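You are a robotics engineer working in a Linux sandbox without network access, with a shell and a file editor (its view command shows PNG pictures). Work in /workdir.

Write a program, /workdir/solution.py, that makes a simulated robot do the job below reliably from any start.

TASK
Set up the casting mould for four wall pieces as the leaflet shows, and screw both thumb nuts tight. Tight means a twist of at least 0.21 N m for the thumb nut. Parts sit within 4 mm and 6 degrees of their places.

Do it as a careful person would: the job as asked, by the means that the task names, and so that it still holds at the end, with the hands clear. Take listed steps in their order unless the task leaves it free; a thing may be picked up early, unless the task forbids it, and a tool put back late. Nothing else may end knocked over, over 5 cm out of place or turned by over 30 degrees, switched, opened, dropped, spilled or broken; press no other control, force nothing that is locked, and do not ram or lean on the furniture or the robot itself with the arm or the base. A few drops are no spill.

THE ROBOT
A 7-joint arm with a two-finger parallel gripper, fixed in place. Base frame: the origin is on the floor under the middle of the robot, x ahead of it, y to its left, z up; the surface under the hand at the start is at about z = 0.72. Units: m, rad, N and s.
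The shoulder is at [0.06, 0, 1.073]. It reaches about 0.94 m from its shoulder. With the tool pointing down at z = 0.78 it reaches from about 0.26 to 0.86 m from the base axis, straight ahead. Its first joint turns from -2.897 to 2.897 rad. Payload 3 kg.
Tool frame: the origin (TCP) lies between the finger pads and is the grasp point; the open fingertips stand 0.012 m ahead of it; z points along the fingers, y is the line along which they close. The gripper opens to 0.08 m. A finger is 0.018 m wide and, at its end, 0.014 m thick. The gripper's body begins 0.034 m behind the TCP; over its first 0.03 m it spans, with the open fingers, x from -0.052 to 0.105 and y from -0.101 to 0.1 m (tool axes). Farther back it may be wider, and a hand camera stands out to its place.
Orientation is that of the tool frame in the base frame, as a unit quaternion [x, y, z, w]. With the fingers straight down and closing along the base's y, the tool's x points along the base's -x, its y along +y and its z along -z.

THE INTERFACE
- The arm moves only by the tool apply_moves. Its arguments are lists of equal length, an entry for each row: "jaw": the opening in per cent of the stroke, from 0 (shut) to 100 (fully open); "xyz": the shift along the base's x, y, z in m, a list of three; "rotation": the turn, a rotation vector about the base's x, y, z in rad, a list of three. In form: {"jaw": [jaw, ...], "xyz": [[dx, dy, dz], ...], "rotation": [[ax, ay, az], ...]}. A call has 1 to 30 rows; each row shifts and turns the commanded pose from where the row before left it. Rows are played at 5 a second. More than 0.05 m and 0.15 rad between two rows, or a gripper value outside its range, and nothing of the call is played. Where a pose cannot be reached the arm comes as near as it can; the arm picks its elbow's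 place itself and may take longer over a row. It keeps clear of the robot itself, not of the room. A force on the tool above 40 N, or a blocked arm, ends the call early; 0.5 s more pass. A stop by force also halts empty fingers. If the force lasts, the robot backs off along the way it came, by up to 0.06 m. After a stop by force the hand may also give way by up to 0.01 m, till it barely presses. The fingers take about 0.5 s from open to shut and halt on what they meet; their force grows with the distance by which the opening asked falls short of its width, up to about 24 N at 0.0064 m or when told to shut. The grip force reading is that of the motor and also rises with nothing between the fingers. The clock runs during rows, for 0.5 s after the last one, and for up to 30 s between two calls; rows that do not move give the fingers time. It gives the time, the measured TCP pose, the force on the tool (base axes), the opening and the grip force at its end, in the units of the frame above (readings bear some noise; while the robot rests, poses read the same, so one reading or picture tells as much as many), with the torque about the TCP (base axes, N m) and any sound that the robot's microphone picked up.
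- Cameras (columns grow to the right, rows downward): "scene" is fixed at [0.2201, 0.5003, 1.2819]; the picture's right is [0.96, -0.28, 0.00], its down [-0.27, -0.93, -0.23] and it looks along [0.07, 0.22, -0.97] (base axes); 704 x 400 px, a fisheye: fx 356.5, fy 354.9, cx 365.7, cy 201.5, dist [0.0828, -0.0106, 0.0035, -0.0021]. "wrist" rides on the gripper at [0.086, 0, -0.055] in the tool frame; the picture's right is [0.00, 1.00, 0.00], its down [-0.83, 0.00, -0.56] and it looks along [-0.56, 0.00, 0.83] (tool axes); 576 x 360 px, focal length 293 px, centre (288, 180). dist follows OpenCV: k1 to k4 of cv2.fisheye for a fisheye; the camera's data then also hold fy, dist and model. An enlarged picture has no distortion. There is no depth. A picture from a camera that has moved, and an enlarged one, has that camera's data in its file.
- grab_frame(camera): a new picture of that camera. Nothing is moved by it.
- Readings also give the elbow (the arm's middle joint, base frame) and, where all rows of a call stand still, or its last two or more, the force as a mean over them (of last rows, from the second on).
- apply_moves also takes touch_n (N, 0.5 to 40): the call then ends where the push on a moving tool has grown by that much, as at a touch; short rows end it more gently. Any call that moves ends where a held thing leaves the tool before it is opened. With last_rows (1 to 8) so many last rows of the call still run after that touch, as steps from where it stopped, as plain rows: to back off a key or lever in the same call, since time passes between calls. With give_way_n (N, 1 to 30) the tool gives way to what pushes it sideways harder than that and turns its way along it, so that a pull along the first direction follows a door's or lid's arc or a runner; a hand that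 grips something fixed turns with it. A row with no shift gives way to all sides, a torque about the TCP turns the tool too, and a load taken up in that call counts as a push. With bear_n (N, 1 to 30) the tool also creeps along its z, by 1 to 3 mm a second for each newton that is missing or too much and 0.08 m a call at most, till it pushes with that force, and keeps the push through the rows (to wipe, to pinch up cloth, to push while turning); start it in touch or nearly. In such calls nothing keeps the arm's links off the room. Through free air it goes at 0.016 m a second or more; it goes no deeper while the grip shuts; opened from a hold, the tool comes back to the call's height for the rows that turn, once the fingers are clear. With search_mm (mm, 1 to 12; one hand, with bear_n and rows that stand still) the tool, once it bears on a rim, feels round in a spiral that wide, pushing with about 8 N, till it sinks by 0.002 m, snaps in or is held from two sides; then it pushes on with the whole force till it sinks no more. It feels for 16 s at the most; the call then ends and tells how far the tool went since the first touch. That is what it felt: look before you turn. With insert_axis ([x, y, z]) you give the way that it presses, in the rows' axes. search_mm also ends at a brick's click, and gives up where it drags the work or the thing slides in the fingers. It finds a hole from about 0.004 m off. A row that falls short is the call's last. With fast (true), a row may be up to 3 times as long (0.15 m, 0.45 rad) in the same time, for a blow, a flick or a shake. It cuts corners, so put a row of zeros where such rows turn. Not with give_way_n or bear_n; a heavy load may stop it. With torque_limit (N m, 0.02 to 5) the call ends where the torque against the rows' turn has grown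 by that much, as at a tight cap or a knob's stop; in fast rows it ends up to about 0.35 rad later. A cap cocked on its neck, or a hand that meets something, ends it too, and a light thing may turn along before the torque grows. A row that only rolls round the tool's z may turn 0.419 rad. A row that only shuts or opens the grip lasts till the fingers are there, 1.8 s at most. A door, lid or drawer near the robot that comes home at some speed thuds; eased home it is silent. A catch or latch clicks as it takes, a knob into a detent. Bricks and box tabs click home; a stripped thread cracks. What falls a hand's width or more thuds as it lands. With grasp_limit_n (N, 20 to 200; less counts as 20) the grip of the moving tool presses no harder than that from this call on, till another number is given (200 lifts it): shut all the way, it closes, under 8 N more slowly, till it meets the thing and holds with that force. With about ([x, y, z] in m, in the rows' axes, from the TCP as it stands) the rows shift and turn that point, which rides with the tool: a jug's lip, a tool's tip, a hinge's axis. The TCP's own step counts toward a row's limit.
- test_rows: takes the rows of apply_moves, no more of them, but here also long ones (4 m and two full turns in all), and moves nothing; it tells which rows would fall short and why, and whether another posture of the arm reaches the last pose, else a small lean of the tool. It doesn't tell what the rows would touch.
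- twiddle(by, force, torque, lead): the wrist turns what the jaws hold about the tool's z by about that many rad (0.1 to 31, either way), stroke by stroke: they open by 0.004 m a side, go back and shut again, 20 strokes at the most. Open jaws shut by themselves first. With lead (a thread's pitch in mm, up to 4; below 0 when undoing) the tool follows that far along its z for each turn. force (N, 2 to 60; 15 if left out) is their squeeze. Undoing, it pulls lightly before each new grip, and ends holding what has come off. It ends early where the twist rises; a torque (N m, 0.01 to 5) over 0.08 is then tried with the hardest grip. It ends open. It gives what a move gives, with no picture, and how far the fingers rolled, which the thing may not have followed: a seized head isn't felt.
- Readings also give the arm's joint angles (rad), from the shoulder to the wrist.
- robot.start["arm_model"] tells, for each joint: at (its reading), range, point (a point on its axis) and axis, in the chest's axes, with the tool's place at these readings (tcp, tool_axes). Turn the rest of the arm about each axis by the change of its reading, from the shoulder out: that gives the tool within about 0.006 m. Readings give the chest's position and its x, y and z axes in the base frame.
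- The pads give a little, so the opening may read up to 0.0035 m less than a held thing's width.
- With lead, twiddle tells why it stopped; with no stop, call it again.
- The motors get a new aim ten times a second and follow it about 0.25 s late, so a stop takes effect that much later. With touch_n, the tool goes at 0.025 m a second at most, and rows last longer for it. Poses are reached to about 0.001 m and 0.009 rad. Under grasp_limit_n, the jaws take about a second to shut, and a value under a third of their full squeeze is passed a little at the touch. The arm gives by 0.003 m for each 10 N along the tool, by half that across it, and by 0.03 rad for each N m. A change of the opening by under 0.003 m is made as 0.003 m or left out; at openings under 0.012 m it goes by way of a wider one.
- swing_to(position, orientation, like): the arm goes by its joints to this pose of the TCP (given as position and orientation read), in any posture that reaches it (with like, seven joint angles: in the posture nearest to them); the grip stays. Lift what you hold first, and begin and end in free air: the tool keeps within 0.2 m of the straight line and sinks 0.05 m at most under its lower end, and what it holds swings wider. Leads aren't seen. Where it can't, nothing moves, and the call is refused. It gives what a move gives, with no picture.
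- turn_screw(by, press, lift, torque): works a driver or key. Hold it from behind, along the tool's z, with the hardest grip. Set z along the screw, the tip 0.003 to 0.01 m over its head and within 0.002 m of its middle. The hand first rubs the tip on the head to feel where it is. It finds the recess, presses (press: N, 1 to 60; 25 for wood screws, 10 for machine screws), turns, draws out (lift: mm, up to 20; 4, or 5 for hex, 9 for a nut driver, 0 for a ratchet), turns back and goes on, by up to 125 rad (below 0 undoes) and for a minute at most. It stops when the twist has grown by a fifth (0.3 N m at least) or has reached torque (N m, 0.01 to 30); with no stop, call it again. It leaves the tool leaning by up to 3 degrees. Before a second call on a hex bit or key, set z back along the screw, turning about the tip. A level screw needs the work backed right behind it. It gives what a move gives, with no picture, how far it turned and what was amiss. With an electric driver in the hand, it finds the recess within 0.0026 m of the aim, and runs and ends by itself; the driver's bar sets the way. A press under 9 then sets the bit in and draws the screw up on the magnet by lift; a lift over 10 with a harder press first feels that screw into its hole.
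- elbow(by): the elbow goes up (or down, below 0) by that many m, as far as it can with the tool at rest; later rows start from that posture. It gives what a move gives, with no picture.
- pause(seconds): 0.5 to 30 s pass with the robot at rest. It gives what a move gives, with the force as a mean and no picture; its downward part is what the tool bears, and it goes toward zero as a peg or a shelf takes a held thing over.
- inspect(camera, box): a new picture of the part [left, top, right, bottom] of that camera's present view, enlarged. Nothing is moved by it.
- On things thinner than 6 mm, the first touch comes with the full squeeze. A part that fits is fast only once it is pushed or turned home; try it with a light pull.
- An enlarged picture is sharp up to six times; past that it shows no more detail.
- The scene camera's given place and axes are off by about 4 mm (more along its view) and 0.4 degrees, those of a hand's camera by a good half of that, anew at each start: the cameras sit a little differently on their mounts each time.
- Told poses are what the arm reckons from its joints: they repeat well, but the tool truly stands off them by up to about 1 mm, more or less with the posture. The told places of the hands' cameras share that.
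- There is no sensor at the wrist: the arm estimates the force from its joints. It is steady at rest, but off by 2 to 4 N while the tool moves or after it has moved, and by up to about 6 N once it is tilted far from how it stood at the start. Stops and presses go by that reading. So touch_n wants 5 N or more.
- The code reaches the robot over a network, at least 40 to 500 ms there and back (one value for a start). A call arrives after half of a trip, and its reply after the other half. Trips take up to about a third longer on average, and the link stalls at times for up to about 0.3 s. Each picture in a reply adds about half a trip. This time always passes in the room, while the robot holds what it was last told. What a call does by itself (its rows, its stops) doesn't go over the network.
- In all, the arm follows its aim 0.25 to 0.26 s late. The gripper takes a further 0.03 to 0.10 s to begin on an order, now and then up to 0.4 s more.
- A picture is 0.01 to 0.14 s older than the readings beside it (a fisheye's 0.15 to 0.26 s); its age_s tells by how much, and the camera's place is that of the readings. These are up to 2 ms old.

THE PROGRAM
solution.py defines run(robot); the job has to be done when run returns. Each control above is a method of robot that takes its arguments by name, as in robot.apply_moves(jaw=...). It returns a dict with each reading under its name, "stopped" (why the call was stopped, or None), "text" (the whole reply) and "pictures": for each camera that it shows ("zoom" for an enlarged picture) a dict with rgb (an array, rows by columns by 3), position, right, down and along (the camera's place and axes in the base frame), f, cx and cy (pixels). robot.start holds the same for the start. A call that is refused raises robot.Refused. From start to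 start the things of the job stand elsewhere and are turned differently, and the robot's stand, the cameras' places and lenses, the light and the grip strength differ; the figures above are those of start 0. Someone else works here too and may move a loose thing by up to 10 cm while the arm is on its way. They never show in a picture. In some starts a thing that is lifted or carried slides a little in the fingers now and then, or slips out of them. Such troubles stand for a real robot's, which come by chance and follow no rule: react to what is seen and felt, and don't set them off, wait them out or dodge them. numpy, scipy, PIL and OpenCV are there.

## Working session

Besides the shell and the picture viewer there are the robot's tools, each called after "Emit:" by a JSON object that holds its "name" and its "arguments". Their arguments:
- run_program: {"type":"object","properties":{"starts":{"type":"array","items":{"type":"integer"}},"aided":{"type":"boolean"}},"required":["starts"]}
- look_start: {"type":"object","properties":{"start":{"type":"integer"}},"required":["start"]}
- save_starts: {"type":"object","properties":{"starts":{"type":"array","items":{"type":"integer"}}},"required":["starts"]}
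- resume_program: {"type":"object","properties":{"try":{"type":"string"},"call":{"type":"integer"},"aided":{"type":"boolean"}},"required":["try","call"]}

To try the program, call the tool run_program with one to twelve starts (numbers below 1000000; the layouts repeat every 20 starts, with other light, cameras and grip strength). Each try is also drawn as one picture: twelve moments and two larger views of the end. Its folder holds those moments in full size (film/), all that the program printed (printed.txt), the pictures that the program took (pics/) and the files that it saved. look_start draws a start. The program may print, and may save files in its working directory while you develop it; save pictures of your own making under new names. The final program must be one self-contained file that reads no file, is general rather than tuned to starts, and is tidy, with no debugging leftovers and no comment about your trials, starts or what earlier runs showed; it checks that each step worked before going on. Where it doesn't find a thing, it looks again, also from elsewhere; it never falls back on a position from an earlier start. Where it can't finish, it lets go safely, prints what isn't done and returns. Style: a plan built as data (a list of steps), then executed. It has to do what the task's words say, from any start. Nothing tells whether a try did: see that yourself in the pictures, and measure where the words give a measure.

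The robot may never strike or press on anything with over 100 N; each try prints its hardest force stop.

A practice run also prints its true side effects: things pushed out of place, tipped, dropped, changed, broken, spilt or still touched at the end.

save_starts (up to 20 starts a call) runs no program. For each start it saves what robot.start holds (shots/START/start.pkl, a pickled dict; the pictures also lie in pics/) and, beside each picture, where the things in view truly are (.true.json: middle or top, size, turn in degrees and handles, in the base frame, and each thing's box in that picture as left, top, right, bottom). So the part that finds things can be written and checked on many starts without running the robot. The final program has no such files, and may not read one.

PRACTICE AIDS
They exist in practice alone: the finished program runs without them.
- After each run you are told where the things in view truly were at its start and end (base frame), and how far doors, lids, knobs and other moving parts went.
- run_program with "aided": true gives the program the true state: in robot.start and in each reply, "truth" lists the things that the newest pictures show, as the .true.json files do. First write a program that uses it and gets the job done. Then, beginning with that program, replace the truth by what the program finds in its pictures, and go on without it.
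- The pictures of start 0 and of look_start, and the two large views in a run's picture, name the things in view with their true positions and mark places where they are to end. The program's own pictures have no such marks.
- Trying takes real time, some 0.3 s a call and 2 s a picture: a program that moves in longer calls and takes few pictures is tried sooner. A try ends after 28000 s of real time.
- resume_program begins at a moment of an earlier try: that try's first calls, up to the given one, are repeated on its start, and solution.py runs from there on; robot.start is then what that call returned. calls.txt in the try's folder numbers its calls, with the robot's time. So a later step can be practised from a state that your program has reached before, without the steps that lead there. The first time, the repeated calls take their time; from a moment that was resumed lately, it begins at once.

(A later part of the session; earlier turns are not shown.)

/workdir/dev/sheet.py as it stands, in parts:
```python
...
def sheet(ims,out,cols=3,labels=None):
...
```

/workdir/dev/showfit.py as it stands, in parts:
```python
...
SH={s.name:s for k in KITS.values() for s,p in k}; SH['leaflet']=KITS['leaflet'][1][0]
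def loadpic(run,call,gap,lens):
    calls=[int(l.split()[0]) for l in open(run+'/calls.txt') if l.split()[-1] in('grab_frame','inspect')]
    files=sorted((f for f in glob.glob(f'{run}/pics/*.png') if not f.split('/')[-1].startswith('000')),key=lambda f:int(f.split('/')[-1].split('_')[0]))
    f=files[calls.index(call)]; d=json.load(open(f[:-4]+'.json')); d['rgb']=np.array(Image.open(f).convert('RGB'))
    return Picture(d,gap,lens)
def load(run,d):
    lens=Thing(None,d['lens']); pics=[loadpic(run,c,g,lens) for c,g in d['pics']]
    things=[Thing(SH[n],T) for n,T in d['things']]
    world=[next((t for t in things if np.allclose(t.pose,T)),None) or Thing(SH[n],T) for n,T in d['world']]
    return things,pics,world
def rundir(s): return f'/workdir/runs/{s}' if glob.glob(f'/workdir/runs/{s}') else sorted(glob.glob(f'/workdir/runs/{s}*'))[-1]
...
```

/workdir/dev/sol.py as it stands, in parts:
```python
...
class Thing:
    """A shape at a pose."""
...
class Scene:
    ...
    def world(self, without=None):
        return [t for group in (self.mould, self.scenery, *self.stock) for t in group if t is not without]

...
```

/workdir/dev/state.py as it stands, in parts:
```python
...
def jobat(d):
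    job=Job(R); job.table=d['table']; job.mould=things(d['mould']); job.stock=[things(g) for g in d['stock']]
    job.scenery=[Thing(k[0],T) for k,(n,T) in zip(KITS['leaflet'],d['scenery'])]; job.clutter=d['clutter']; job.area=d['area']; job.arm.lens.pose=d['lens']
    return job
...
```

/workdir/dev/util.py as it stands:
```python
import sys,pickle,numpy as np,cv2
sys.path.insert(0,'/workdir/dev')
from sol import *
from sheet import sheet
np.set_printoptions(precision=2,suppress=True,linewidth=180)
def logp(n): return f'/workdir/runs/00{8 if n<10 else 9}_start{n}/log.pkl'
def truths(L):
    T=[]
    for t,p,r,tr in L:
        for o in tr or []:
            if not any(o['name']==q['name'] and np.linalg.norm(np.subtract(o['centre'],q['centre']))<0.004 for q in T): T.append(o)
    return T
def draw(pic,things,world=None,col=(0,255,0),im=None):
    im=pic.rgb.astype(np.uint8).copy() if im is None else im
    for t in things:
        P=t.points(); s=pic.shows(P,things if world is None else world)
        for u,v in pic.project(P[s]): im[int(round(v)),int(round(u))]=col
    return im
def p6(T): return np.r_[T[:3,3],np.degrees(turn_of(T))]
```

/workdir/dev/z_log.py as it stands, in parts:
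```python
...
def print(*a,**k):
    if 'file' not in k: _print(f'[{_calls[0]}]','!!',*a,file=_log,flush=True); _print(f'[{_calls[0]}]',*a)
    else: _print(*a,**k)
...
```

```bash
cd /workdir; python dev/summ.py 020 | cut -c1-900; awk -F'[][]' '$2>=322 && $2<=460' runs/020_start7/log.txt | grep -v 'test_rows' | sed 's/ F \[[^]]*\]//' | cut -c1-210 | grep -v 'apply_moves.*gap 0.0[78]' | head -120
```

```text
020_start13 [390] real 685 cpu 88 [290] the bar doesn't go in ; [320] the nut has slipped out ; [330] rec150 8.53 ; [339] rec150 8.45
020_start16 [402] real 760 cpu 93 [42]     swing_to 0  t70.0 [0.5848, 0.1968, 1.0497] F [-0.6, ; [46] detour nut 4.01 ; [341] the nut is not held straight ; [343] detour nut 2.50
020_start18 [482] real 772 cpu 209 [88] the side doesn't go in ; [99] the side doesn't go in ; [126] the plate has slipped out ; [136] rec150 4.15 ; [179] the plate doesn't go in ; [191] the plate doesn't go in ; [203] the plate doesn't go in ; [212] the plate doesn't go in ; [220] the plate doesn't go in ; [233] the plate doesn't go in ; [235] detour plate 4.90 ; [259] the plate doesn't go in ; [271] the plate doesn't go in ; [285] the plate doesn't go in ; [295] the plate doesn't go in ; [305] the mould doesn't look as it should ; [317] the plate doesn't go in ; [319] detour plate 5.03 ; [337] the plate has slipped out ; [347] rec150 4.23 ; [356] rec150 5.23 ; [358] detour plate 22.85 topples ; [375] the plate has to be looked at again ; [386] rec150 4.91 ; [388] detour plate 22.80 topples ; [402] the plate has to be looked at again ; [413] rec150 5.02 ; [415] detour plate 15.18 ; [433
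020_start7 [875] real 1132 cpu 191 [277] detour bar 9.98 ; [339] the nut doesn't sit tight on the bar ; [349] rec150 0.06 ; [349] rec280 6.20 ; [358] rec150 6.45 ; [365] the nut is not where it was ; [377] rec150 6.08 ; [386] rec150 8.45 ; [410] detour nut 22.24 topples ; [428] the nut has to be looked at again ; [439] rec150 5.70 ; [441] detour nut 22.22 topples ; [456] the nut has to be looked at again ; [467] rec150 6.08 ; [469] detour nut 22.21 topples ; [485] the nut has to be looked at again ; [497] rec150 5.99 ; [499] detour nut 21.88 topples ; [514] the nut has to be looked at again ; [525] rec150 6.20 ; [527] detour nut 22.21 topples ; [543] the nut has to be looked at again ; [555] rec150 5.95 ; [557] detour nut 22.19 topples ; [573] the nut has to be looked at again ; [584] rec150 6.03 ; [586] detour nut 21.89 topples ; [603] the nut has to be looked at again ; [615] rec150 6.
[322]     apply_moves 7 {'touch_n': 10} t504.2 [0.3815, -0.0225, 0.7351] gap 0.0425 q1 -0.089 
[323]     apply_moves 3  t505.5 [0.3814, -0.0225, 0.7351] gap 0.0303 q1 -0.089 
[324]     apply_moves 6  t507.3 [0.3809, -0.023, 0.7607] gap 0.0303 q1 -0.005 
[325]     apply_moves 23  t512.5 [0.5199, 0.1439, 0.8698] gap 0.0303 q1 0.66 
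[326]     apply_moves 4 {'touch_n': 12} t513.8 [0.5198, 0.1441, 0.8561] gap 0.0303 q1 0.703 
[328]   fit feel nut 1 0.94 at 520.7 146.0 857.0 / 0.5 -0.6 90.2 d 1.6 -0.8 -1.0 / -0.4 -0.6 0.1
[328]   fit feel nut 1 0.94 at 520.7 146.0 857.0 / 0.5 -0.6 90.2 d -0.1 0.2 -0.0 / 0.2 0.4 0.1
[328]   fit feel nut 1 0.94 at 520.7 146.0 857.0 / 0.5 -0.6 90.2 d -1.7 1.1 1.1 / 0.8 1.4 0.1
[328]   feel nut True grip -1.5 0.8 -1.2 / 0.2 0.5 -30.1 (0.8s)
[328]   fit align base 13 0.88 at 519.5 40.4 741.0 / -0.0 0.1 -90.1 d 0.0 -0.0 -0.2 / 0.1 -0.2 -0.0
[329]     apply_moves 3  t516.2 [0.5192, 0.1425, 0.8492] gap 0.0303 q1 0.703 
[329]   settle 0.2 -0.2 0.3 / 0.1 -0.2 0.1 (0.0s)
[330]     apply_moves 8 {'touch_n': 10} t518.4 [0.5193, 0.1425, 0.8398] gap 0.0306 q1 0.693 
[330]   lower height 0 short 0.3 (0.0s)
[331]     twiddle 0 {'by': 25, 'force': 20, 'torque': 0.3, 'lead': 1.25} t542.6 [0.5112, 0.1359, 0.8571] gap 0.0 q1 0.688 heard: thud | fingers rolled: 3.142 | strokes: 2 | stopped: the grip shut on nothing
[332]     twiddle 0 {'by': 25, 'force': 20, 'torque': 0.3, 'lead': 1.25} t544.6 [0.5112, 0.1358, 0.8571] gap 0.0 q1 0.688 fingers rolled: 0.0 | strokes: 0 | stopped: the jaws are shut, and hold nothing
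[333]     twiddle 0 {'by': 25, 'force': 20, 'torque': 0.3, 'lead': 1.25} t546.7 [0.5112, 0.1358, 0.8571] gap 0.0 q1 0.688 fingers rolled: 0.0 | strokes: 0 | stopped: the jaws are shut, and hold nothing
[334]     twiddle 0 {'by': 25, 'force': 20, 'torque': 0.3, 'lead': 1.25} t548.8 [0.5112, 0.1359, 0.8571] gap 0.0 q1 0.688 fingers rolled: 0.0 | strokes: 0 | stopped: the jaws are shut, and hold nothing
[335]     twiddle 0 {'by': 25, 'force': 20, 'torque': 0.3, 'lead': 1.25} t550.8 [0.5112, 0.1359, 0.8571] gap 0.0 q1 0.688 fingers rolled: 0.0 | strokes: 0 | stopped: the jaws are shut, and hold nothing
[336]     twiddle 0 {'by': 25, 'force': 20, 'torque': 0.3, 'lead': 1.25} t552.9 [0.5112, 0.1358, 0.8571] gap 0.0 q1 0.688 fingers rolled: 0.0 | strokes: 0 | stopped: the jaws are shut, and hold nothing
[337]     apply_moves 6  t554.6 [0.5111, 0.1357, 0.8975] gap 0.0 q1 0.696 
[339]   fit offset_from_seat base 13 0.86 at 519.3 40.0 741.1 / -0.2 0.0 -90.2 d 0.4 -0.3 0.1 / -0.0 -0.1 -0.1
[339]   fit offset_from_seat nut 1 0.29 at 519.8 144.1 831.0 / -0.4 0.6 90.0 d 0.0 -0.0 0.1 / 0.0 0.6 0.3
[339]   offset_from_seat None (0.3s)
[339] !! screw the left thumb nut tight: the nut doesn't sit tight on the bar
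[340]     apply_moves 7  t557.1 [0.5114, 0.1355, 0.9374] gap 0.0 q1 0.691 
[349]   recognise nut reach 150 credit 0.06 515.0 72.2 766.5 / -0.9 -0.7 0.6 (3.1s)
[349]   recognise nut reach 280 credit 6.20 316.2 153.4 721.0 / -178.0 -25.4 4.0 (4.1s)
[358]   recognise nut reach 150 credit 6.45 316.8 153.3 720.5 / -177.1 -26.9 -0.5 (3.5s)
[360]   checked nut 0.55 from 166.5 41.0 -4.4 / 0.2 -0.0 90.7 grip 0.0 0.0 -1.5 / 0.0 -0.0 150.0 w 31 open 43 tilt 0.00 (0.4s)
[361]     apply_moves 30  t600.6 [0.5591, -0.127, 0.851] gap 0.0428 q1 0.148 
[362]     apply_moves 4  t602.0 [0.5597, -0.1269, 0.8066] gap 0.0428 q1 0.094 
[363]     apply_moves 10 {'touch_n': 12} t604.5 [0.5597, -0.1265, 0.7623] gap 0.0428 q1 0.033 
[365]   fit pinpoint nut 1 0.09 at 565.7 -121.5 736.8 / -0.0 -0.0 1.5 d 0.1 0.5 0.0 / -0.0 -0.0 -0.2
[365]   fit pinpoint nut 1 0.09 at 565.6 -121.4 736.8 / 0.0 0.0 1.5 d -0.1 0.1 0.0 / 0.0 0.0 -0.0
[365] !! screw the left thumb nut tight: the nut is not where it was
[366]     apply_moves 7  t606.8 [0.5588, -0.1269, 0.803] gap 0.0428 q1 0.105 
[367]     apply_moves 6  t608.6 [0.5592, -0.1261, 0.9107] gap 0.0428 q1 0.168 
[377]   recognise nut reach 150 credit 6.08 515.4 -184.9 737.5 / -2.2 -0.2 4.8 (3.1s)
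[386]   recognise nut reach 150 credit 8.45 515.6 -185.1 737.5 / 0.3 -0.8 2.9 (3.8s)
[388]   checked nut 2.08 from 225.2 -2.8 -3.9 / 1.0 -0.5 93.1 grip 0.0 0.0 -1.5 / 0.0 -0.0 0.0 w 31 open 43 tilt 0.02 (0.4s)
[389]     apply_moves 20  t648.4 [0.5153, -0.1853, 0.8225] gap 0.0428 q1 0.112 
[390]     apply_moves 13 {'touch_n': 12} t651.6 [0.5156, -0.1853, 0.764] gap 0.0428 q1 0.0 
[392]   fit pinpoint nut 1 1.00 at 516.0 -185.4 736.8 / 0.3 -0.8 5.2 d 0.3 -0.3 -0.8 / 0.0 0.0 0.0
[392]   fit pinpoint nut 1 1.00 at 516.1 -185.4 736.7 / 0.2 -0.9 5.2 d 0.1 -0.0 -0.1 / -0.1 -0.0 -0.0
[393]     apply_moves 2  t652.8 [0.5158, -0.1856, 0.7568] gap 0.0428 q1 -0.023 
[393]   settle 0.3 -0.1 0.3 / -0.1 -0.1 0.2 (0.0s)
[394]     apply_moves 7 {'touch_n': 10} t654.8 [0.5161, -0.1855, 0.735] gap 0.0428 q1 -0.065 
[395]     apply_moves 3  t656.1 [0.5161, -0.1855, 0.735] gap 0.0292 q1 -0.066 
[396]     apply_moves 6  t657.9 [0.5163, -0.185, 0.7597] gap 0.0292 q1 0.003 
[397]     apply_moves 22  t662.8 [0.5194, 0.1439, 0.8686] gap 0.0292 q1 0.49 
[398]     apply_moves 4 {'touch_n': 12} t664.2 [0.52, 0.1437, 0.8551] gap 0.0292 q1 0.557 
[400]   fit feel nut 1 0.94 at 520.5 145.1 856.7 / 0.2 0.1 59.7 d 1.6 -0.9 -0.1 / -0.1 -0.2 0.0
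[400]   fit feel nut 1 0.94 at 520.5 145.1 856.6 / 0.2 0.0 59.7 d -1.3 0.1 0.9 / -0.1 0.9 0.0
[400]   fit feel nut 1 0.94 at 520.5 145.1 856.6 / 0.2 0.0 59.7 d -0.4 0.1 -0.1 / -0.1 -0.2 0.0
[400]   feel nut True grip -1.6 -0.1 -1.6 / 0.1 0.1 -0.0 (0.7s)
[400]   fit align base 13 0.91 at 519.1 39.9 741.6 / -0.2 -0.1 -90.2 d 0.1 -0.1 0.6 / 0.0 -0.1 0.0
[401]     apply_moves 3  t666.4 [0.5191, 0.1429, 0.8486] gap 0.0292 q1 0.56 
[401]   settle -0.2 -0.1 0.7 / 0.0 0.3 0.0 (0.0s)
[402]     apply_moves 8 {'touch_n': 10} t668.6 [0.519, 0.1427, 0.84] gap 0.0282 q1 0.553 
[402]   lower height 0 short 0.7 (0.0s)
[403]     twiddle 0 {'by': 25, 'force': 20, 'torque': 0.3, 'lead': 1.25} t732.3 [0.5197, 0.144, 0.8349] gap 0.0445 q1 1.052 fingers rolled: 18.85 | strokes: 7
[404]     twiddle 0 {'by': 25, 'force': 20, 'torque': 0.3, 'lead': 1.25} t793.6 [0.5198, 0.1441, 0.8333] gap 0.0445 q1 1.077 fingers rolled: 15.708 | strokes: 6
[405]     twiddle 0 {'by': 25, 'force': 20, 'torque': 0.3, 'lead': 1.25} t835.2 [0.5198, 0.1439, 0.833] gap 0.0442 q1 0.379 fingers rolled: 4.206 | strokes: 5 | stopped: the twist at the wrist rose to the torqu
[406]     apply_moves 6  t836.9 [0.5194, 0.1439, 0.8726] gap 0.0442 q1 0.38 
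[408]   fit offset_from_seat base 13 0.89 at 519.2 40.0 741.3 / -0.3 -0.1 -90.3 d -0.1 0.1 -0.3 / -0.1 -0.1 -0.0
[408]   fit offset_from_seat nut 1 0.97 at 519.8 144.5 832.9 / 0.4 -0.6 55.1 d 0.0 0.1 0.1 / 0.1 -1.0 -0.1
[408]   offset_from_seat -0.0 0.1 0.1 / 0.1 -1.0 -4.7 (0.3s)
[408] STEP screw the right thumb nut tight
[410]   checked nut 22.24 from -112.5 -202.9 -20.8 / -105.8 -144.3 0.7 grip 2.8 0.0 -16.6 / -178.5 0.0 -23.5 w 31 open 43 tilt 0.25 DETOUR 195.9 38.4 -21.1 / -139.7 -111.6 0.5 topples (0.7s)
[411]     apply_moves 20  t842.8 [0.3196, 0.1538, 0.7791] gap 0.0442 q1 0.464 
[412]     apply_moves 4 {'touch_n': 12} t844.1 [0.3197, 0.1538, 0.7649] gap 0.0442 q1 0.461 
[414]   fit pinpoint nut 1 0.80 at 316.7 152.9 720.3 / -177.1 -27.3 -0.5 d -0.2 0.4 0.2 / 0.0 -0.0 -0.3
[414]   fit pinpoint nut 1 0.79 at 316.8 152.9 720.2 / -177.4 -27.3 -0.8 d 0.1 0.1 0.1 / -0.4 0.1 0.0
[415]     apply_moves 2  t845.3 [0.3192, 0.153, 0.7586] gap 0.0442 q1 0.466 
[416]     apply_moves 2  t846.3 [0.3196, 0.1541, 0.7584] gap 0.0442 q1 0.478 
[417]     apply_moves 2  t847.3 [0.3191, 0.1529, 0.7595] gap 0.0442 q1 0.466 
[418]     apply_moves 2  t848.2 [0.3193, 0.1542, 0.7584] gap 0.0442 q1 0.466 
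[418]   settle -0.2 0.8 0.4 / -0.2 0.1 -0.1 (0.0s)
[419]     apply_moves 7 {'touch_n': 10} t850.2 [0.3192, 0.1534, 0.7364] gap 0.0442 q1 0.459 
[420]     apply_moves 3  t851.5 [0.3192, 0.1534, 0.7364] gap 0.0292 q1 0.459 
[421]     apply_moves 6  t853.3 [0.3195, 0.1537, 0.7613] gap 0.0292 q1 0.464 
[422]     apply_moves 29  t859.7 [0.5594, -0.1567, 0.8118] gap 0.0292 q1 0.017 
[424]   fit feel nut 1 0.79 at 557.9 -156.4 794.7 / -178.4 20.5 -2.1 d 1.3 -0.0 0.9 / -0.1 0.7 0.1
[424]   fit feel nut 1 0.79 at 557.9 -156.4 794.7 / -178.4 20.5 -2.1 d 0.3 -0.0 0.6 / -0.1 0.7 0.1
[424]   fit feel nut 1 0.79 at 557.9 -156.4 794.7 / -178.4 20.5 -2.1 d 2.6 -0.0 3.3 / -0.1 0.7 0.1
[424]   feel nut True grip 1.6 0.0 -17.0 / -178.2 0.2 -24.8 (0.8s)
[425]     apply_moves 6 {'touch_n': 12} t862.9 [0.558, -0.157, 0.7734] gap 0.0292 q1 -0.01 
[426]     apply_moves 13 {'touch_n': 10} t866.1 [0.5586, -0.1568, 0.7389] gap 0.0292 q1 -0.03 
[427]     apply_moves 3  t867.4 [0.5586, -0.1568, 0.7389] gap 0.0371 q1 -0.03 
[428]     apply_moves 8  t869.6 [0.5584, -0.1575, 0.7988] gap 0.0371 q1 -0.003 
[428] !! screw the right thumb nut tight: the nut has to be looked at again
[429]     apply_moves 7  t871.5 [0.5586, -0.1578, 0.8389] gap 0.0371 q1 0.01 
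[430]     apply_moves 4  t872.9 [0.5577, -0.1584, 0.9111] gap 0.0371 q1 0.028 
[439]   recognise nut reach 150 credit 5.70 555.6 -156.0 720.5 / -178.5 20.1 -1.6 (3.1s)
[441]   checked nut 22.22 from 195.7 37.3 -21.7 / -139.5 -111.8 -0.5 grip 0.0 0.0 -17.0 / -46.6 173.9 0.0 w 31 open 43 tilt 0.02 DETOUR 196.0 38.4 -21.1 / -139.7 -111.4 -0.5 topples (0.7s)
[442]     apply_moves 27  t894.7 [0.5553, -0.1562, 0.7809] gap 0.0425 q1 -0.113 
[443]     apply_moves 4 {'touch_n': 12} t896.0 [0.5557, -0.156, 0.7656] gap 0.0425 q1 -0.129 
[445]   fit pinpoint nut 1 0.71 at 555.5 -155.9 719.8 / -178.5 20.0 -1.6 d -0.1 -0.1 0.7 / -0.0 0.0 2.2
[445]   fit pinpoint nut 1 0.74 at 555.5 -155.8 719.7 / -178.2 20.0 -1.5 d -0.1 -0.0 0.1 / 0.3 -0.1 0.0
[446]     apply_moves 2  t897.3 [0.5547, -0.1564, 0.7589] gap 0.0425 q1 -0.129 
[446]   settle -0.1 0.2 -0.2 / 0.1 -0.0 -0.2 (0.0s)
[447]     apply_moves 7 {'touch_n': 10} t899.3 [0.555, -0.1559, 0.7365] gap 0.0425 q1 -0.152 
[448]     apply_moves 3  t900.6 [0.5549, -0.1559, 0.7365] gap 0.0292 q1 -0.152 
[449]     apply_moves 6  t902.4 [0.5544, -0.156, 0.7615] gap 0.0292 q1 -0.136 
[450]     apply_moves 17  t906.3 [0.5559, -0.1566, 0.8128] gap 0.0292 q1 -0.079 
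[452]   fit feel nut 1 0.68 at 556.1 -156.4 796.2 / -177.3 20.5 1.2 d 0.1 -0.4 -0.4 / 1.0 -1.9 0.0
[452]   fit feel nut 1 0.68 at 556.3 -156.5 796.4 / -177.1 20.6 1.3 d -0.6 -0.3 0.4 / 0.6 -1.0 0.1
[452]   fit feel nut 1 0.68 at 556.3 -156.5 796.4 / -177.1 20.6 1.2 d -1.7 -0.9 1.4 / 1.2 -2.0 0.1
[452]   feel nut True grip -0.6 -0.4 -16.4 / 46.0 -171.8 0.8 (0.8s)
[453]     apply_moves 6 {'touch_n': 12} t909.6 [0.5559, -0.1558, 0.7731] gap 0.0292 q1 -0.108 
[454]     apply_moves 13 {'touch_n': 10} t912.8 [0.5559, -0.1558, 0.7381] gap 0.0292 q1 -0.152 
[455]     apply_moves 3  t913.9 [0.5559, -0.1558, 0.7381] gap 0.0371 q1 -0.152 
[456]     apply_moves 8  t916.1 [0.5553, -0.1563, 0.7984] gap 0.0371 q1 -0.077 
[456] !! screw the right thumb nut tight: the nut has to be looked at again
[457]     apply_moves 7  t918.0 [0.5547, -0.157, 0.8389] gap 0.0371 q1 -0.051 
[458]     apply_moves 4  t919.4 [0.5544, -0.1572, 0.911] gap 0.0371 q1 -0.026 
```

View /workdir/runs/020_start7/film.png

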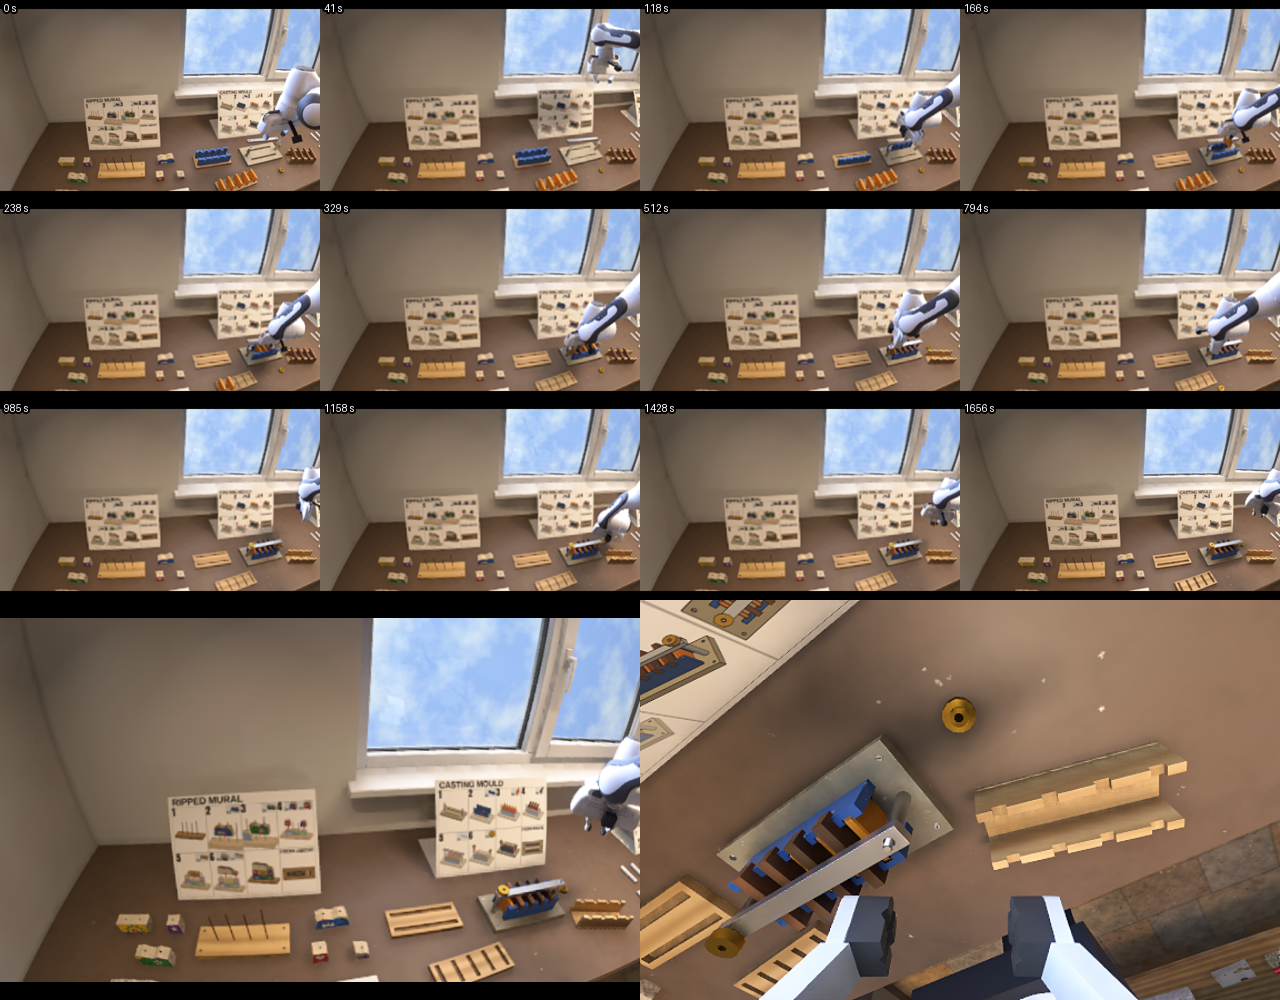

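```bash
cd /workdir; grep -A8 'def nut_shape' src_017/a_geometry.py; grep -h 'feel nut True\|pinpoint nut\|offset_from_seat [-0-9].*\|twiddle' runs/020_start1[36]/log.txt | awk -F'[][]' '$2>=300' | sed 's/ F \[[^]]*\]//; s/{.*}//' | cut -c1-150; cd dev; python showfit.py 020_start7 392:pinpoint 400:feel; python - <<'EOF'
import cv2
im=cv2.imread('/tmp/s.png'); print(im.shape)
EOF
```

```text
def nut_shape():
    """Twelve flats, two of which face along y."""
    rim = np.array(ring(0, 0, 0, 16.05, 12) + ring(0, 0, -16, 16.05, 12))
    edges = list(carry(pose(rz=PI / 12), rim)) + ring(0, 0, 0, 4.3, 20)
    boxes = [b for a, c in ((15.5, 4.1), (11.3, 11.3), (4.1, 15.5)) for b in block(0, 0, a, c, -16, 0)]
    return Shape("nut", edges, boxes, 1.5)


def tray_shape(name, a, b, height):
[305]   offset_from_seat 0.1 -0.3 -1.0 / -0.0 -0.1 -0.2 (0.7s)
[312]   fit pinpoint nut 1 0.97 at 642.3 -245.4 737.6 / 0.0 -0.0 -3.0 d -0.2 0.1 0.6 / 0.0 -0.0 -0.2
[312]   fit pinpoint nut 1 0.97 at 642.4 -245.3 737.4 / 0.3 -0.3 -3.0 d 0.2 0.1 -0.2 / 0.3 -0.3 0.0
[345]   fit pinpoint nut 1 0.94 at 342.3 -233.0 737.5 / -0.0 -0.0 20.4 d 0.0 -0.2 0.5 / -0.0 -0.0 2.2
[345]   fit pinpoint nut 1 0.98 at 342.5 -233.1 737.4 / -0.3 -0.2 20.4 d 0.1 -0.2 -0.2 / -0.3 -0.1 0.0
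[353]   feel nut True grip -0.4 0.9 -0.2 / 0.2 1.3 -60.1 (0.6s)
[357]     twiddle 0  t643.4 [0.5203, 0.0438, 0.8366] gap 0.0454 q1 0.909 fingers rolled: 19.024 | strokes: 7
[358]     twiddle 0  t721.6 [0.5205, 0.0436, 0.8332] gap 0.044 q1 0.665 fingers rolled: 18.256 | strokes: 8 | stopped: the twist at the wrist rose to 
[361]   offset_from_seat 0.0 0.2 -0.7 / 0.1 0.8 2.4 (0.6s)
[367]   fit pinpoint nut 1 1.00 at 636.6 -192.4 737.2 / 0.6 -0.6 -8.3 d 0.5 0.6 -1.0 / -0.0 -0.0 -0.0
[367]   fit pinpoint nut 1 1.00 at 636.7 -192.4 737.1 / 0.4 -0.7 -8.3 d 0.1 0.0 -0.1 / -0.1 -0.1 -0.0
[378]   feel nut True grip -0.6 -0.2 -1.4 / -0.1 0.2 30.1 (0.7s)
[381]     twiddle 0  t817.0 [0.5205, -0.1638, 0.8329] gap 0.0456 q1 0.452 fingers rolled: 19.024 | strokes: 7
[382]     twiddle 0  t877.7 [0.5201, -0.1643, 0.83] gap 0.0445 q1 0.433 fingers rolled: 15.708 | strokes: 6
[383]     twiddle 0  t911.4 [0.5206, -0.1642, 0.8293] gap 0.0439 q1 -0.195 fingers rolled: 3.892 | strokes: 4 | stopped: the twist at the wrist rose t
[386]   offset_from_seat 0.0 0.5 0.8 / -0.0 -0.6 -7.9 (0.5s)
[301]   offset_from_seat -0.0 -0.0 1.0 / 0.1 -0.3 -0.1 (0.8s)
[324]   offset_from_seat 0.0 -0.3 1.0 / -0.0 -0.7 -0.1 (0.7s)
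[330]   fit pinpoint nut 1 0.86 at 478.6 221.7 736.6 / 0.0 0.0 -134.8 d 0.2 0.8 0.6 / -0.0 0.0 0.3
[330]   fit pinpoint nut 1 0.90 at 478.6 221.8 736.4 / 0.2 0.3 -134.7 d -0.1 -0.1 -0.1 / -0.2 0.3 0.0
[338]   feel nut True grip 2.0 1.6 -0.1 / 0.9 -0.0 -150.1 (0.6s)
[346]   feel nut True grip 2.3 1.6 0.1 / 0.9 0.1 -150.2 (0.6s)
[356]   fit pinpoint nut 1 0.94 at 299.8 361.0 736.2 / 0.0 0.0 -104.3 d 0.8 -0.3 0.2 / -0.0 0.0 0.8
[356]   fit pinpoint nut 1 0.96 at 299.8 361.0 736.1 / 0.2 0.2 -104.3 d -0.1 -0.0 -0.1 / -0.0 0.3 -0.0
[364]   feel nut True grip 1.4 1.1 -1.2 / 1.4 0.3 -150.0 (0.5s)
[368]     twiddle 0  t756.0 [0.2658, 0.6117, 0.8352] gap 0.0455 q1 1.496 fingers rolled: 18.5 | strokes: 7
[369]     twiddle 0  t816.1 [0.2656, 0.6119, 0.8322] gap 0.0444 q1 1.489 fingers rolled: 15.708 | strokes: 6
[370]     twiddle 0  t850.2 [0.266, 0.6112, 0.831] gap 0.0437 q1 0.864 fingers rolled: 3.892 | strokes: 4 | stopped: the twist at the wrist rose to th
[373]   offset_from_seat 0.0 -1.1 -0.3 / -0.0 0.6 12.6 (0.3s)
[380]   fit pinpoint nut 1 0.96 at 448.8 128.1 736.0 / -0.0 0.0 0.2 d 0.3 0.6 -0.0 / -0.0 0.0 -2.0
[380]   fit pinpoint nut 1 0.98 at 448.6 128.1 735.8 / -0.3 0.2 0.2 d -0.2 -0.1 -0.2 / -0.3 0.2 -0.0
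[388]   feel nut True grip 0.4 0.6 -1.6 / 0.7 -0.0 -150.0 (0.6s)
[393]     twiddle 0  t953.1 [0.4133, 0.464, 0.8361] gap 0.0444 q1 1.529 fingers rolled: 19.024 | strokes: 7
[394]     twiddle 0  t1014.9 [0.4134, 0.4645, 0.8331] gap 0.0444 q1 1.52 fingers rolled: 15.708 | strokes: 6
[395]     twiddle 0  t1040.4 [0.4131, 0.4641, 0.8328] gap 0.0448 q1 1.321 fingers rolled: 2.601 | strokes: 3 | stopped: the twist at the wrist rose to
[398]   offset_from_seat 0.1 -0.3 0.3 / 0.3 -0.0 13.0 (0.3s)
(1440, 1728, 3)
```

```bash
cd /workdir; awk -F'[][]' '$2>=78 && $2<=205' runs/020_start18/log.txt | grep -v 'test_rows\|fit feel\|settle' | sed 's/ q1 [-0-9.]*//; s/stopped in row/row/; s/the force on the tool changed by as much as was asked.*/TOUCH/' | cut -c1-170 | grep -v 'apply_moves [0-9]*  t' | head -90
```

```text
[80]     apply_moves 16 {'touch_n': 12} t138.1 [0.3517, 0.4111, 0.8119] F [0.1, -0.6, -1.4] gap 0.0118 
[82]   feel side True grip -0.6 -0.5 -4.9 / 0.5 -0.4 180.0 (1.1s)
[82]   fit align base 2 0.98 at 374.3 433.1 741.1 / 0.1 -0.1 -44.9 d 0.3 -0.7 0.5 / -0.0 0.1 0.1
[87]     apply_moves 8 {'touch_n': 10} t145.6 [0.354, 0.4094, 0.7915] F [0.1, -0.2, -2.0] gap 0.0118 row 8: TOUCH
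[88]     apply_moves 3 {'touch_n': 10} t146.7 [0.3534, 0.41, 0.7885] F [-0.2, 0.4, 3.1] gap 0.0118 
[88]   lower height 0.3 short 2.1 (0.0s)
[88] !! set the near side into its slot: the side doesn't go in
[93]   feel side True grip -0.9 -0.4 -5.0 / -1.9 -0.5 180.0 (1.5s)
[93]   fit align base 2 0.97 at 374.6 433.1 741.1 / 0.1 -0.1 -44.8 d 0.2 0.2 -0.0 / -0.0 -0.0 0.0
[98]     apply_moves 8 {'touch_n': 10} t158.6 [0.3529, 0.4107, 0.7938] F [1.4, -1.7, -2.3] gap 0.0118 row 7: TOUCH
[99]     apply_moves 4 {'touch_n': 10} t159.9 [0.3536, 0.4096, 0.7916] F [0.6, -2.2, 0.6] gap 0.0118 row 4: TOUCH
[99]   lower height 0.3 short 5.3 (0.0s)
[99] !! set the near side into its slot: the side doesn't go in
[104]   feel side True grip -1.1 -0.4 -5.2 / -6.8 -0.5 179.8 (1.1s)
[104]   fit align base 2 0.98 at 374.2 433.1 741.0 / 0.1 -0.1 -44.8 d -0.3 -0.3 -0.1 / 0.0 0.0 0.0
[110]   feel side True grip -1.1 -0.5 -5.3 / -6.8 -0.5 179.8 (1.2s)
[110]   fit align base 2 0.97 at 374.3 433.4 741.0 / 0.1 -0.1 -44.8 d -0.1 0.3 -0.1 / 0.0 0.0 0.0
[112]     apply_moves 8 {'touch_n': 10} t174.2 [0.3523, 0.411, 0.7858] F [-0.4, 0.4, -1.7] gap 0.0118 
[112]   lower height 0.3 short -0.1 (0.0s)
[116]   fit offset_from_seat base 2 0.97 at 374.2 433.1 741.0 / 0.1 -0.1 -44.9 d 0.1 -0.3 0.0 / -0.0 -0.0 -0.0
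[116]   fit offset_from_seat side 1 0.98 at 352.4 411.1 790.1 / 0.4 0.3 -44.9 d 0.1 0.1 0.2 / 0.1 0.4 -0.0
[116]   offset_from_seat 0.1 0.1 -0.8 / 0.1 0.4 -0.0 (0.4s)
[116] STEP set plate 1 into its grooves
[118]   checked plate 1.75 from -211.3 -173.0 35.1 / -0.1 -0.1 -84.6 grip 0.0 0.0 5.0 / 0.0 -0.0 180.0 w 10 open 22 tilt 0.00 (4.1s)
[121]   fit pinpoint plate holder 6 0.95 at 34.4 515.1 721.4 / 0.0 -0.0 140.7 d -0.2 0.2 0.8 / -0.0 -0.0 0.1
[121]   fit pinpoint plate 1 0.97 at 102.4 459.2 776.5 / -0.1 0.1 -129.3 d 0.1 0.0 0.1 / -0.1 -0.0 0.0
[123]     apply_moves 7 {'touch_n': 10} t191.2 [0.1022, 0.4593, 0.7812] F [0.7, -0.4, -0.4] gap 0.0218 
[126] !! set plate 1 into its grooves: the plate has slipped out
[136]   recognise plate reach 150 credit 4.15 359.5 430.3 769.6 / 75.0 -82.0 104.2 (8.9s)
[138]   checked plate 1.32 from -254.9 -177.2 36.0 / -0.1 -0.1 -84.5 grip 0.0 0.0 -3.0 / 0.0 -0.0 180.0 w 10 open 22 tilt 0.00 (9.9s)
[140]     apply_moves 4 {'touch_n': 12} t237.1 [0.0676, 0.4873, 0.8016] F [1.6, 0.5, 0.0] gap 0.0224 
[142]   fit pinpoint plate holder 5 0.95 at 34.4 515.0 721.4 / 0.0 -0.0 140.6 d -0.1 0.1 -0.0 / 0.0 -0.0 -0.0
[142]   fit pinpoint plate 1 0.98 at 68.3 487.0 776.4 / -0.1 0.2 -129.3 d 0.1 0.0 0.0 / -0.2 -0.0 0.0
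[146]     apply_moves 7 {'touch_n': 10} t242.4 [0.0685, 0.4866, 0.7734] F [0.0, 0.0, -1.2] gap 0.0224 
[150]     apply_moves 4 {'touch_n': 12} t251.4 [0.3736, 0.4325, 0.8517] F [0.8, -0.4, 0.1] gap 0.009 
[152]   feel plate True grip -0.5 -0.5 -3.4 / -0.3 0.8 -179.9 (1.3s)
[152]   fit align base 3 0.94 at 374.9 432.4 741.0 / -0.0 0.1 -44.9 d 0.0 -0.0 0.0 / -0.1 0.1 -0.0
[156]     apply_moves 17 {'touch_n': 10} t260.4 [0.3752, 0.4328, 0.7981] F [1.0, -0.9, -1.0] gap 0.009 
[156]   lower height 10.3 short 0.2 (0.0s)
[160]   fit offset_from_seat base 3 0.76 at 374.7 432.3 741.3 / 0.0 0.1 -44.9 d -0.1 -0.2 0.3 / 0.0 0.0 -0.0
[160]   fit offset_from_seat plate 1 0.99 at 374.9 432.1 791.9 / -0.4 -0.0 -134.9 d 0.0 0.3 -0.4 / 0.0 -0.3 0.0
[160]   offset_from_seat 0.0 0.3 0.6 / 0.0 -0.3 0.0 (0.5s)
[160] STEP set plate 2 into its grooves
[162]   checked plate 1.33 from -299.4 -181.7 34.5 / 0.1 -0.1 -84.5 grip 0.0 0.0 -3.0 / 0.0 -0.0 180.0 w 10 open 22 tilt 0.00 (9.2s)
[164]     apply_moves 4 {'touch_n': 12} t279.8 [0.0348, 0.5152, 0.8015] F [-0.2, -1.1, 0.9] gap 0.022 
[166]   fit pinpoint plate holder 4 0.96 at 34.4 514.8 721.3 / 0.0 -0.0 140.6 d -0.1 0.1 -0.1 / 0.0 -0.0 0.0
[166]   fit pinpoint plate 1 0.97 at 34.3 514.7 776.4 / -0.1 0.1 -129.3 d 0.1 0.0 0.1 / -0.1 -0.0 0.0
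[168]     apply_moves 7 {'touch_n': 10} t283.2 [0.0349, 0.5146, 0.7734] F [0.4, 0.5, 0.7] gap 0.022 
[172]     apply_moves 7 {'touch_n': 12} t292.6 [0.3496, 0.4577, 0.8526] F [-0.9, 0.6, -0.3] gap 0.009 
[174]   feel plate True grip -0.6 -0.4 -3.2 / -0.1 1.3 -179.9 (1.2s)
[174]   fit align base 4 0.79 at 374.8 432.2 741.1 / -0.1 0.2 -44.9 d 0.2 0.0 -0.2 / -0.1 0.1 0.0
[178]     apply_moves 13 {'touch_n': 10} t299.6 [0.3495, 0.4589, 0.8311] F [0.4, -0.4, 0.1] gap 0.009 row 8: TOUCH
[179]     apply_moves 8 {'touch_n': 10} t301.0 [0.3499, 0.4591, 0.8294] F [-1.0, 0.3, 2.7] gap 0.0092 row 4: TOUCH
[179]   lower height 24.3 short 17.0 (0.0s)
[179] !! set plate 2 into its grooves: the plate doesn't go in
[183]     apply_moves 7 {'touch_n': 12} t312.6 [0.3494, 0.4564, 0.8523] F [0.1, -0.1, -0.5] gap 0.0092 
[185]   feel plate True grip -0.4 -0.5 -3.4 / 6.5 -1.1 179.8 (1.2s)
[185]   fit align base 4 0.67 at 374.3 432.5 741.1 / 0.0 0.1 -44.9 d 0.4 -0.1 0.0 / 0.1 -0.1 -0.0
[188]   feel plate True grip -0.4 -0.5 -3.4 / 6.6 -1.0 179.8 (1.1s)
[188]   fit align base 4 0.67 at 374.3 432.5 741.2 / 0.1 -0.0 -44.9 d 0.1 0.0 0.1 / 0.1 -0.1 0.0
[190]     apply_moves 13 {'touch_n': 10} t320.4 [0.3493, 0.4579, 0.8297] F [1.0, -0.1, 0.4] gap 0.0092 row 9: TOUCH
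[191]     apply_moves 8 {'touch_n': 10} t321.7 [0.3492, 0.4582, 0.8287] F [-0.4, -1.2, 2.5] gap 0.0092 row 4: TOUCH
[191]   lower height 23.3 short 17.6 (0.0s)
[191] !! set plate 2 into its grooves: the plate doesn't go in
[195]     apply_moves 7 {'touch_n': 12} t333.1 [0.3489, 0.4574, 0.8519] F [0.2, -0.5, -0.8] gap 0.0092 
[197]   feel plate True grip -0.6 -0.4 -4.0 / -1.6 -0.9 179.9 (1.1s)
[197]   fit align base 4 0.81 at 374.9 432.5 741.2 / -0.0 0.2 -44.8 d 0.3 0.4 -0.0 / -0.2 0.1 0.0
[200]   feel plate True grip -0.7 -0.4 -4.2 / -1.6 -0.9 179.9 (1.2s)
[200]   fit align base 4 0.77 at 374.7 432.6 741.2 / -0.1 0.2 -44.8 d -0.1 -0.1 0.0 / -0.1 0.0 0.0
[202]     apply_moves 12 {'touch_n': 10} t340.6 [0.3514, 0.4587, 0.8303] F [1.3, 1.7, -0.4] gap 0.0092 row 8: TOUCH
[203]     apply_moves 8 {'touch_n': 10} t341.9 [0.3514, 0.4592, 0.8298] F [2.1, 2.0, 1.8] gap 0.0092 row 4: TOUCH
[203]   lower height 24.3 short 18.4 (0.0s)
[203] !! set plate 2 into its grooves: the plate doesn't go in
```

View /tmp/s.png

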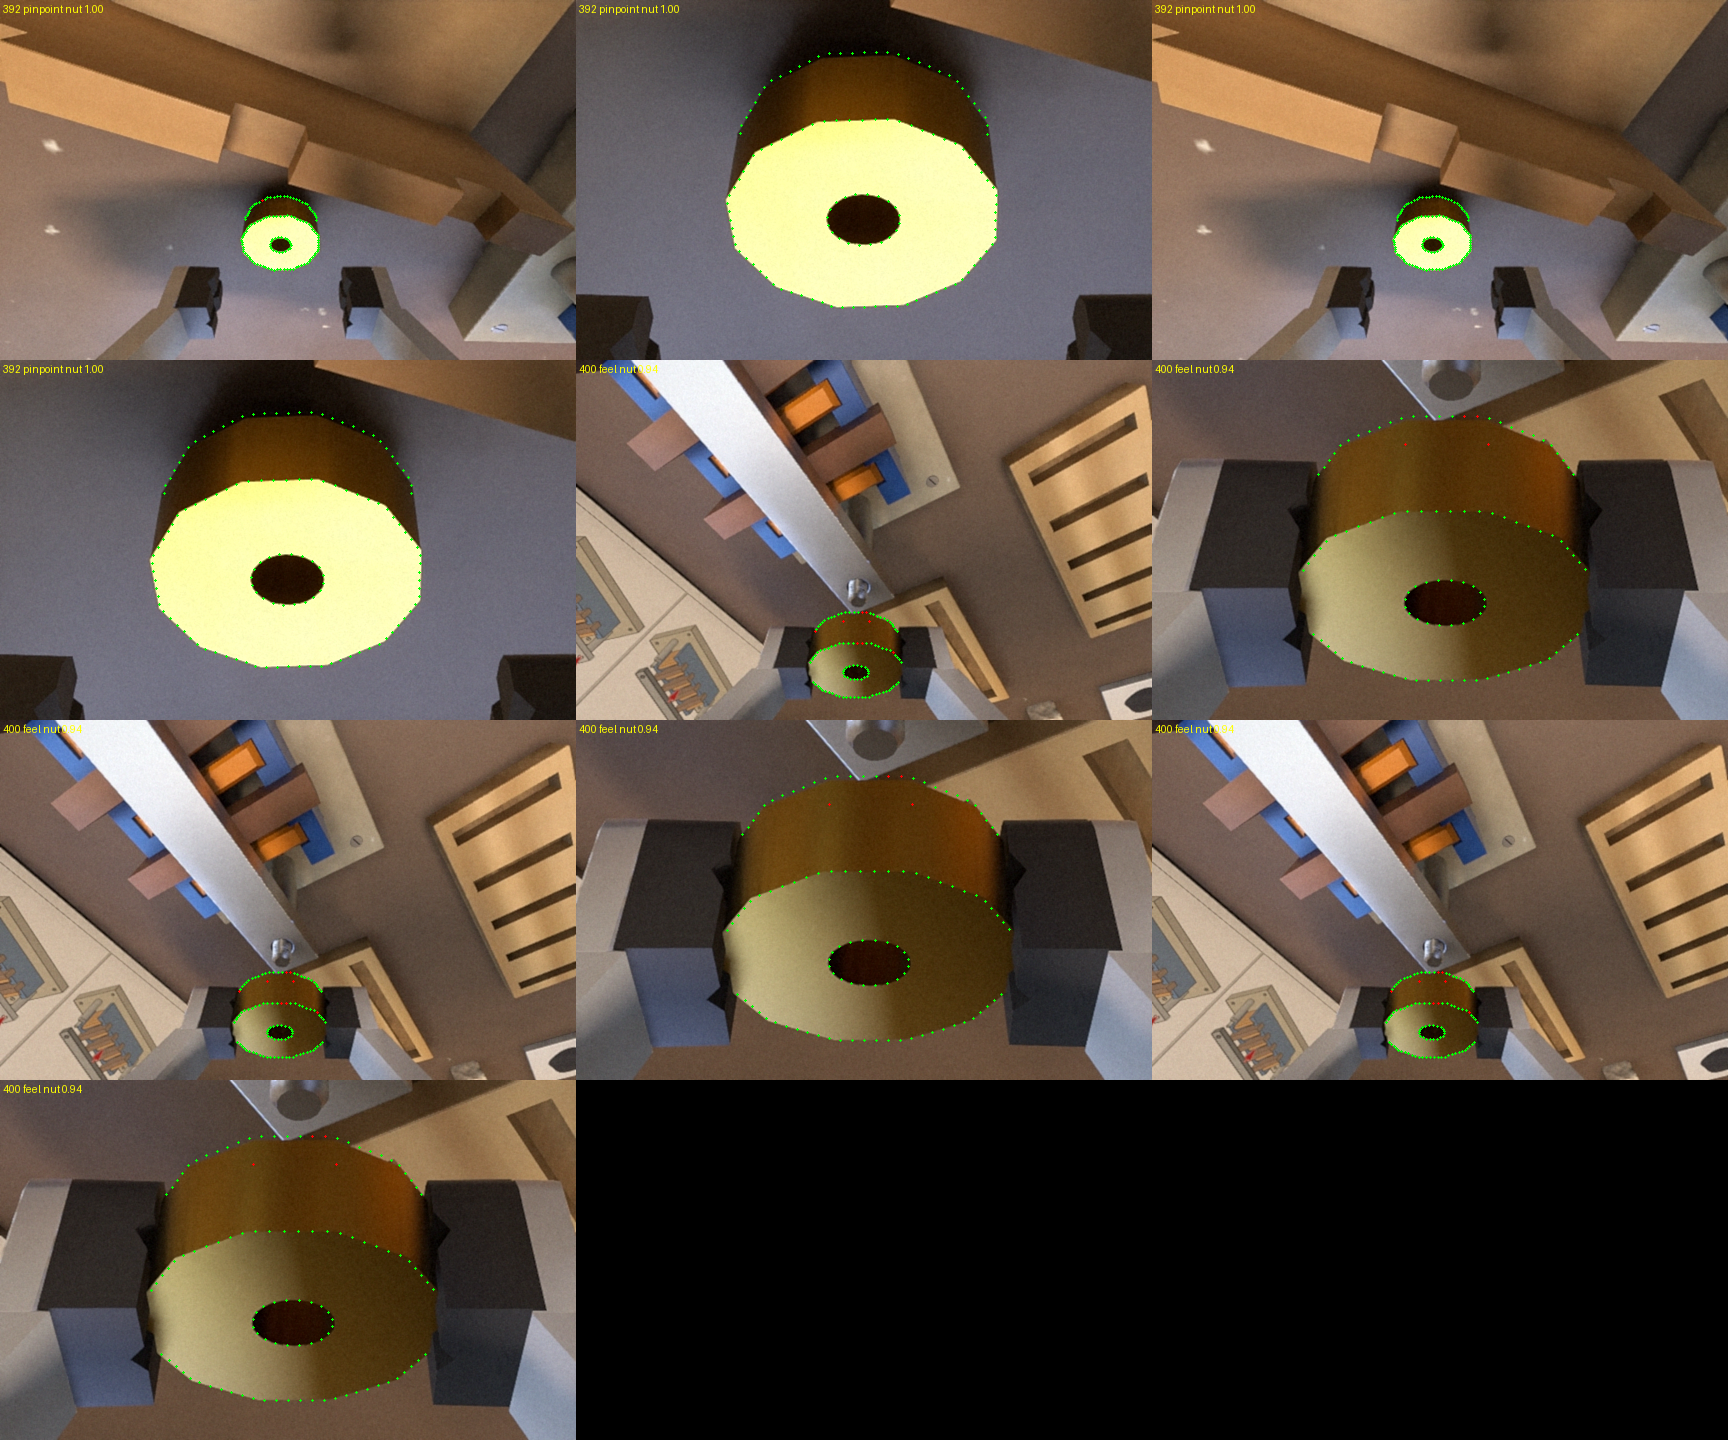

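```bash
cd /workdir/dev; cat > showrec.py <<'EOF'
from state import *
def recs(name): return [h for h in pickle.load(open(rundir(name)+'/hunts.pkl','rb')) if h['kind']=='rec']
def recpics(name,h):
    lens=Thing(None,h['lens']); return [loadpic(rundir(name),c,g,lens) for c,g in h['pics']]
if __name__=='__main__':
    ims=[];lab=[]; name=sys.argv[1]
    for h in recs(name):
        if str(h['call']) in sys.argv[2:]:
            job=jobat(h); t=[Thing(SH[h['name']],h['pose'])] if h['pose'] is not None else []
            for p in recpics(name,h)[:3]:
                ims.append(draw(p,t,job.world()+t)); lab.append(f"{h['call']} {h['credit']:.2f}")
    sheet(ims,'/tmp/s2.png',3,lab)
EOF
python showrec.py 020_start18 136 347; grep -h '^\[12[3-6]\]' ../runs/020_start18/log.txt | cut -c1-220
```

```text
[123]     apply_moves 7 {'touch_n': 10} t191.2 [0.1022, 0.4593, 0.7812] F [0.7, -0.4, -0.4] gap 0.0218 q1 1.632 
[124]     apply_moves 3  t192.5 [0.1022, 0.4593, 0.7812] F [0.6, -0.4, -0.3] gap 0.0088 q1 1.632 
[125]     apply_moves 6  t194.2 [0.1025, 0.4593, 0.8065] F [1.0, -0.6, -1.9] gap 0.0088 q1 1.651 
[126]     apply_moves 19  t197.9 [0.3744, 0.4326, 0.9008] F [-0.3, 0.7, -0.3] gap 0.0 q1 1.358 stopped in row 16: the held thing left the tool; the commanded pose is now the measured one
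[126] !! set plate 1 into its grooves: the plate has slipped out
```

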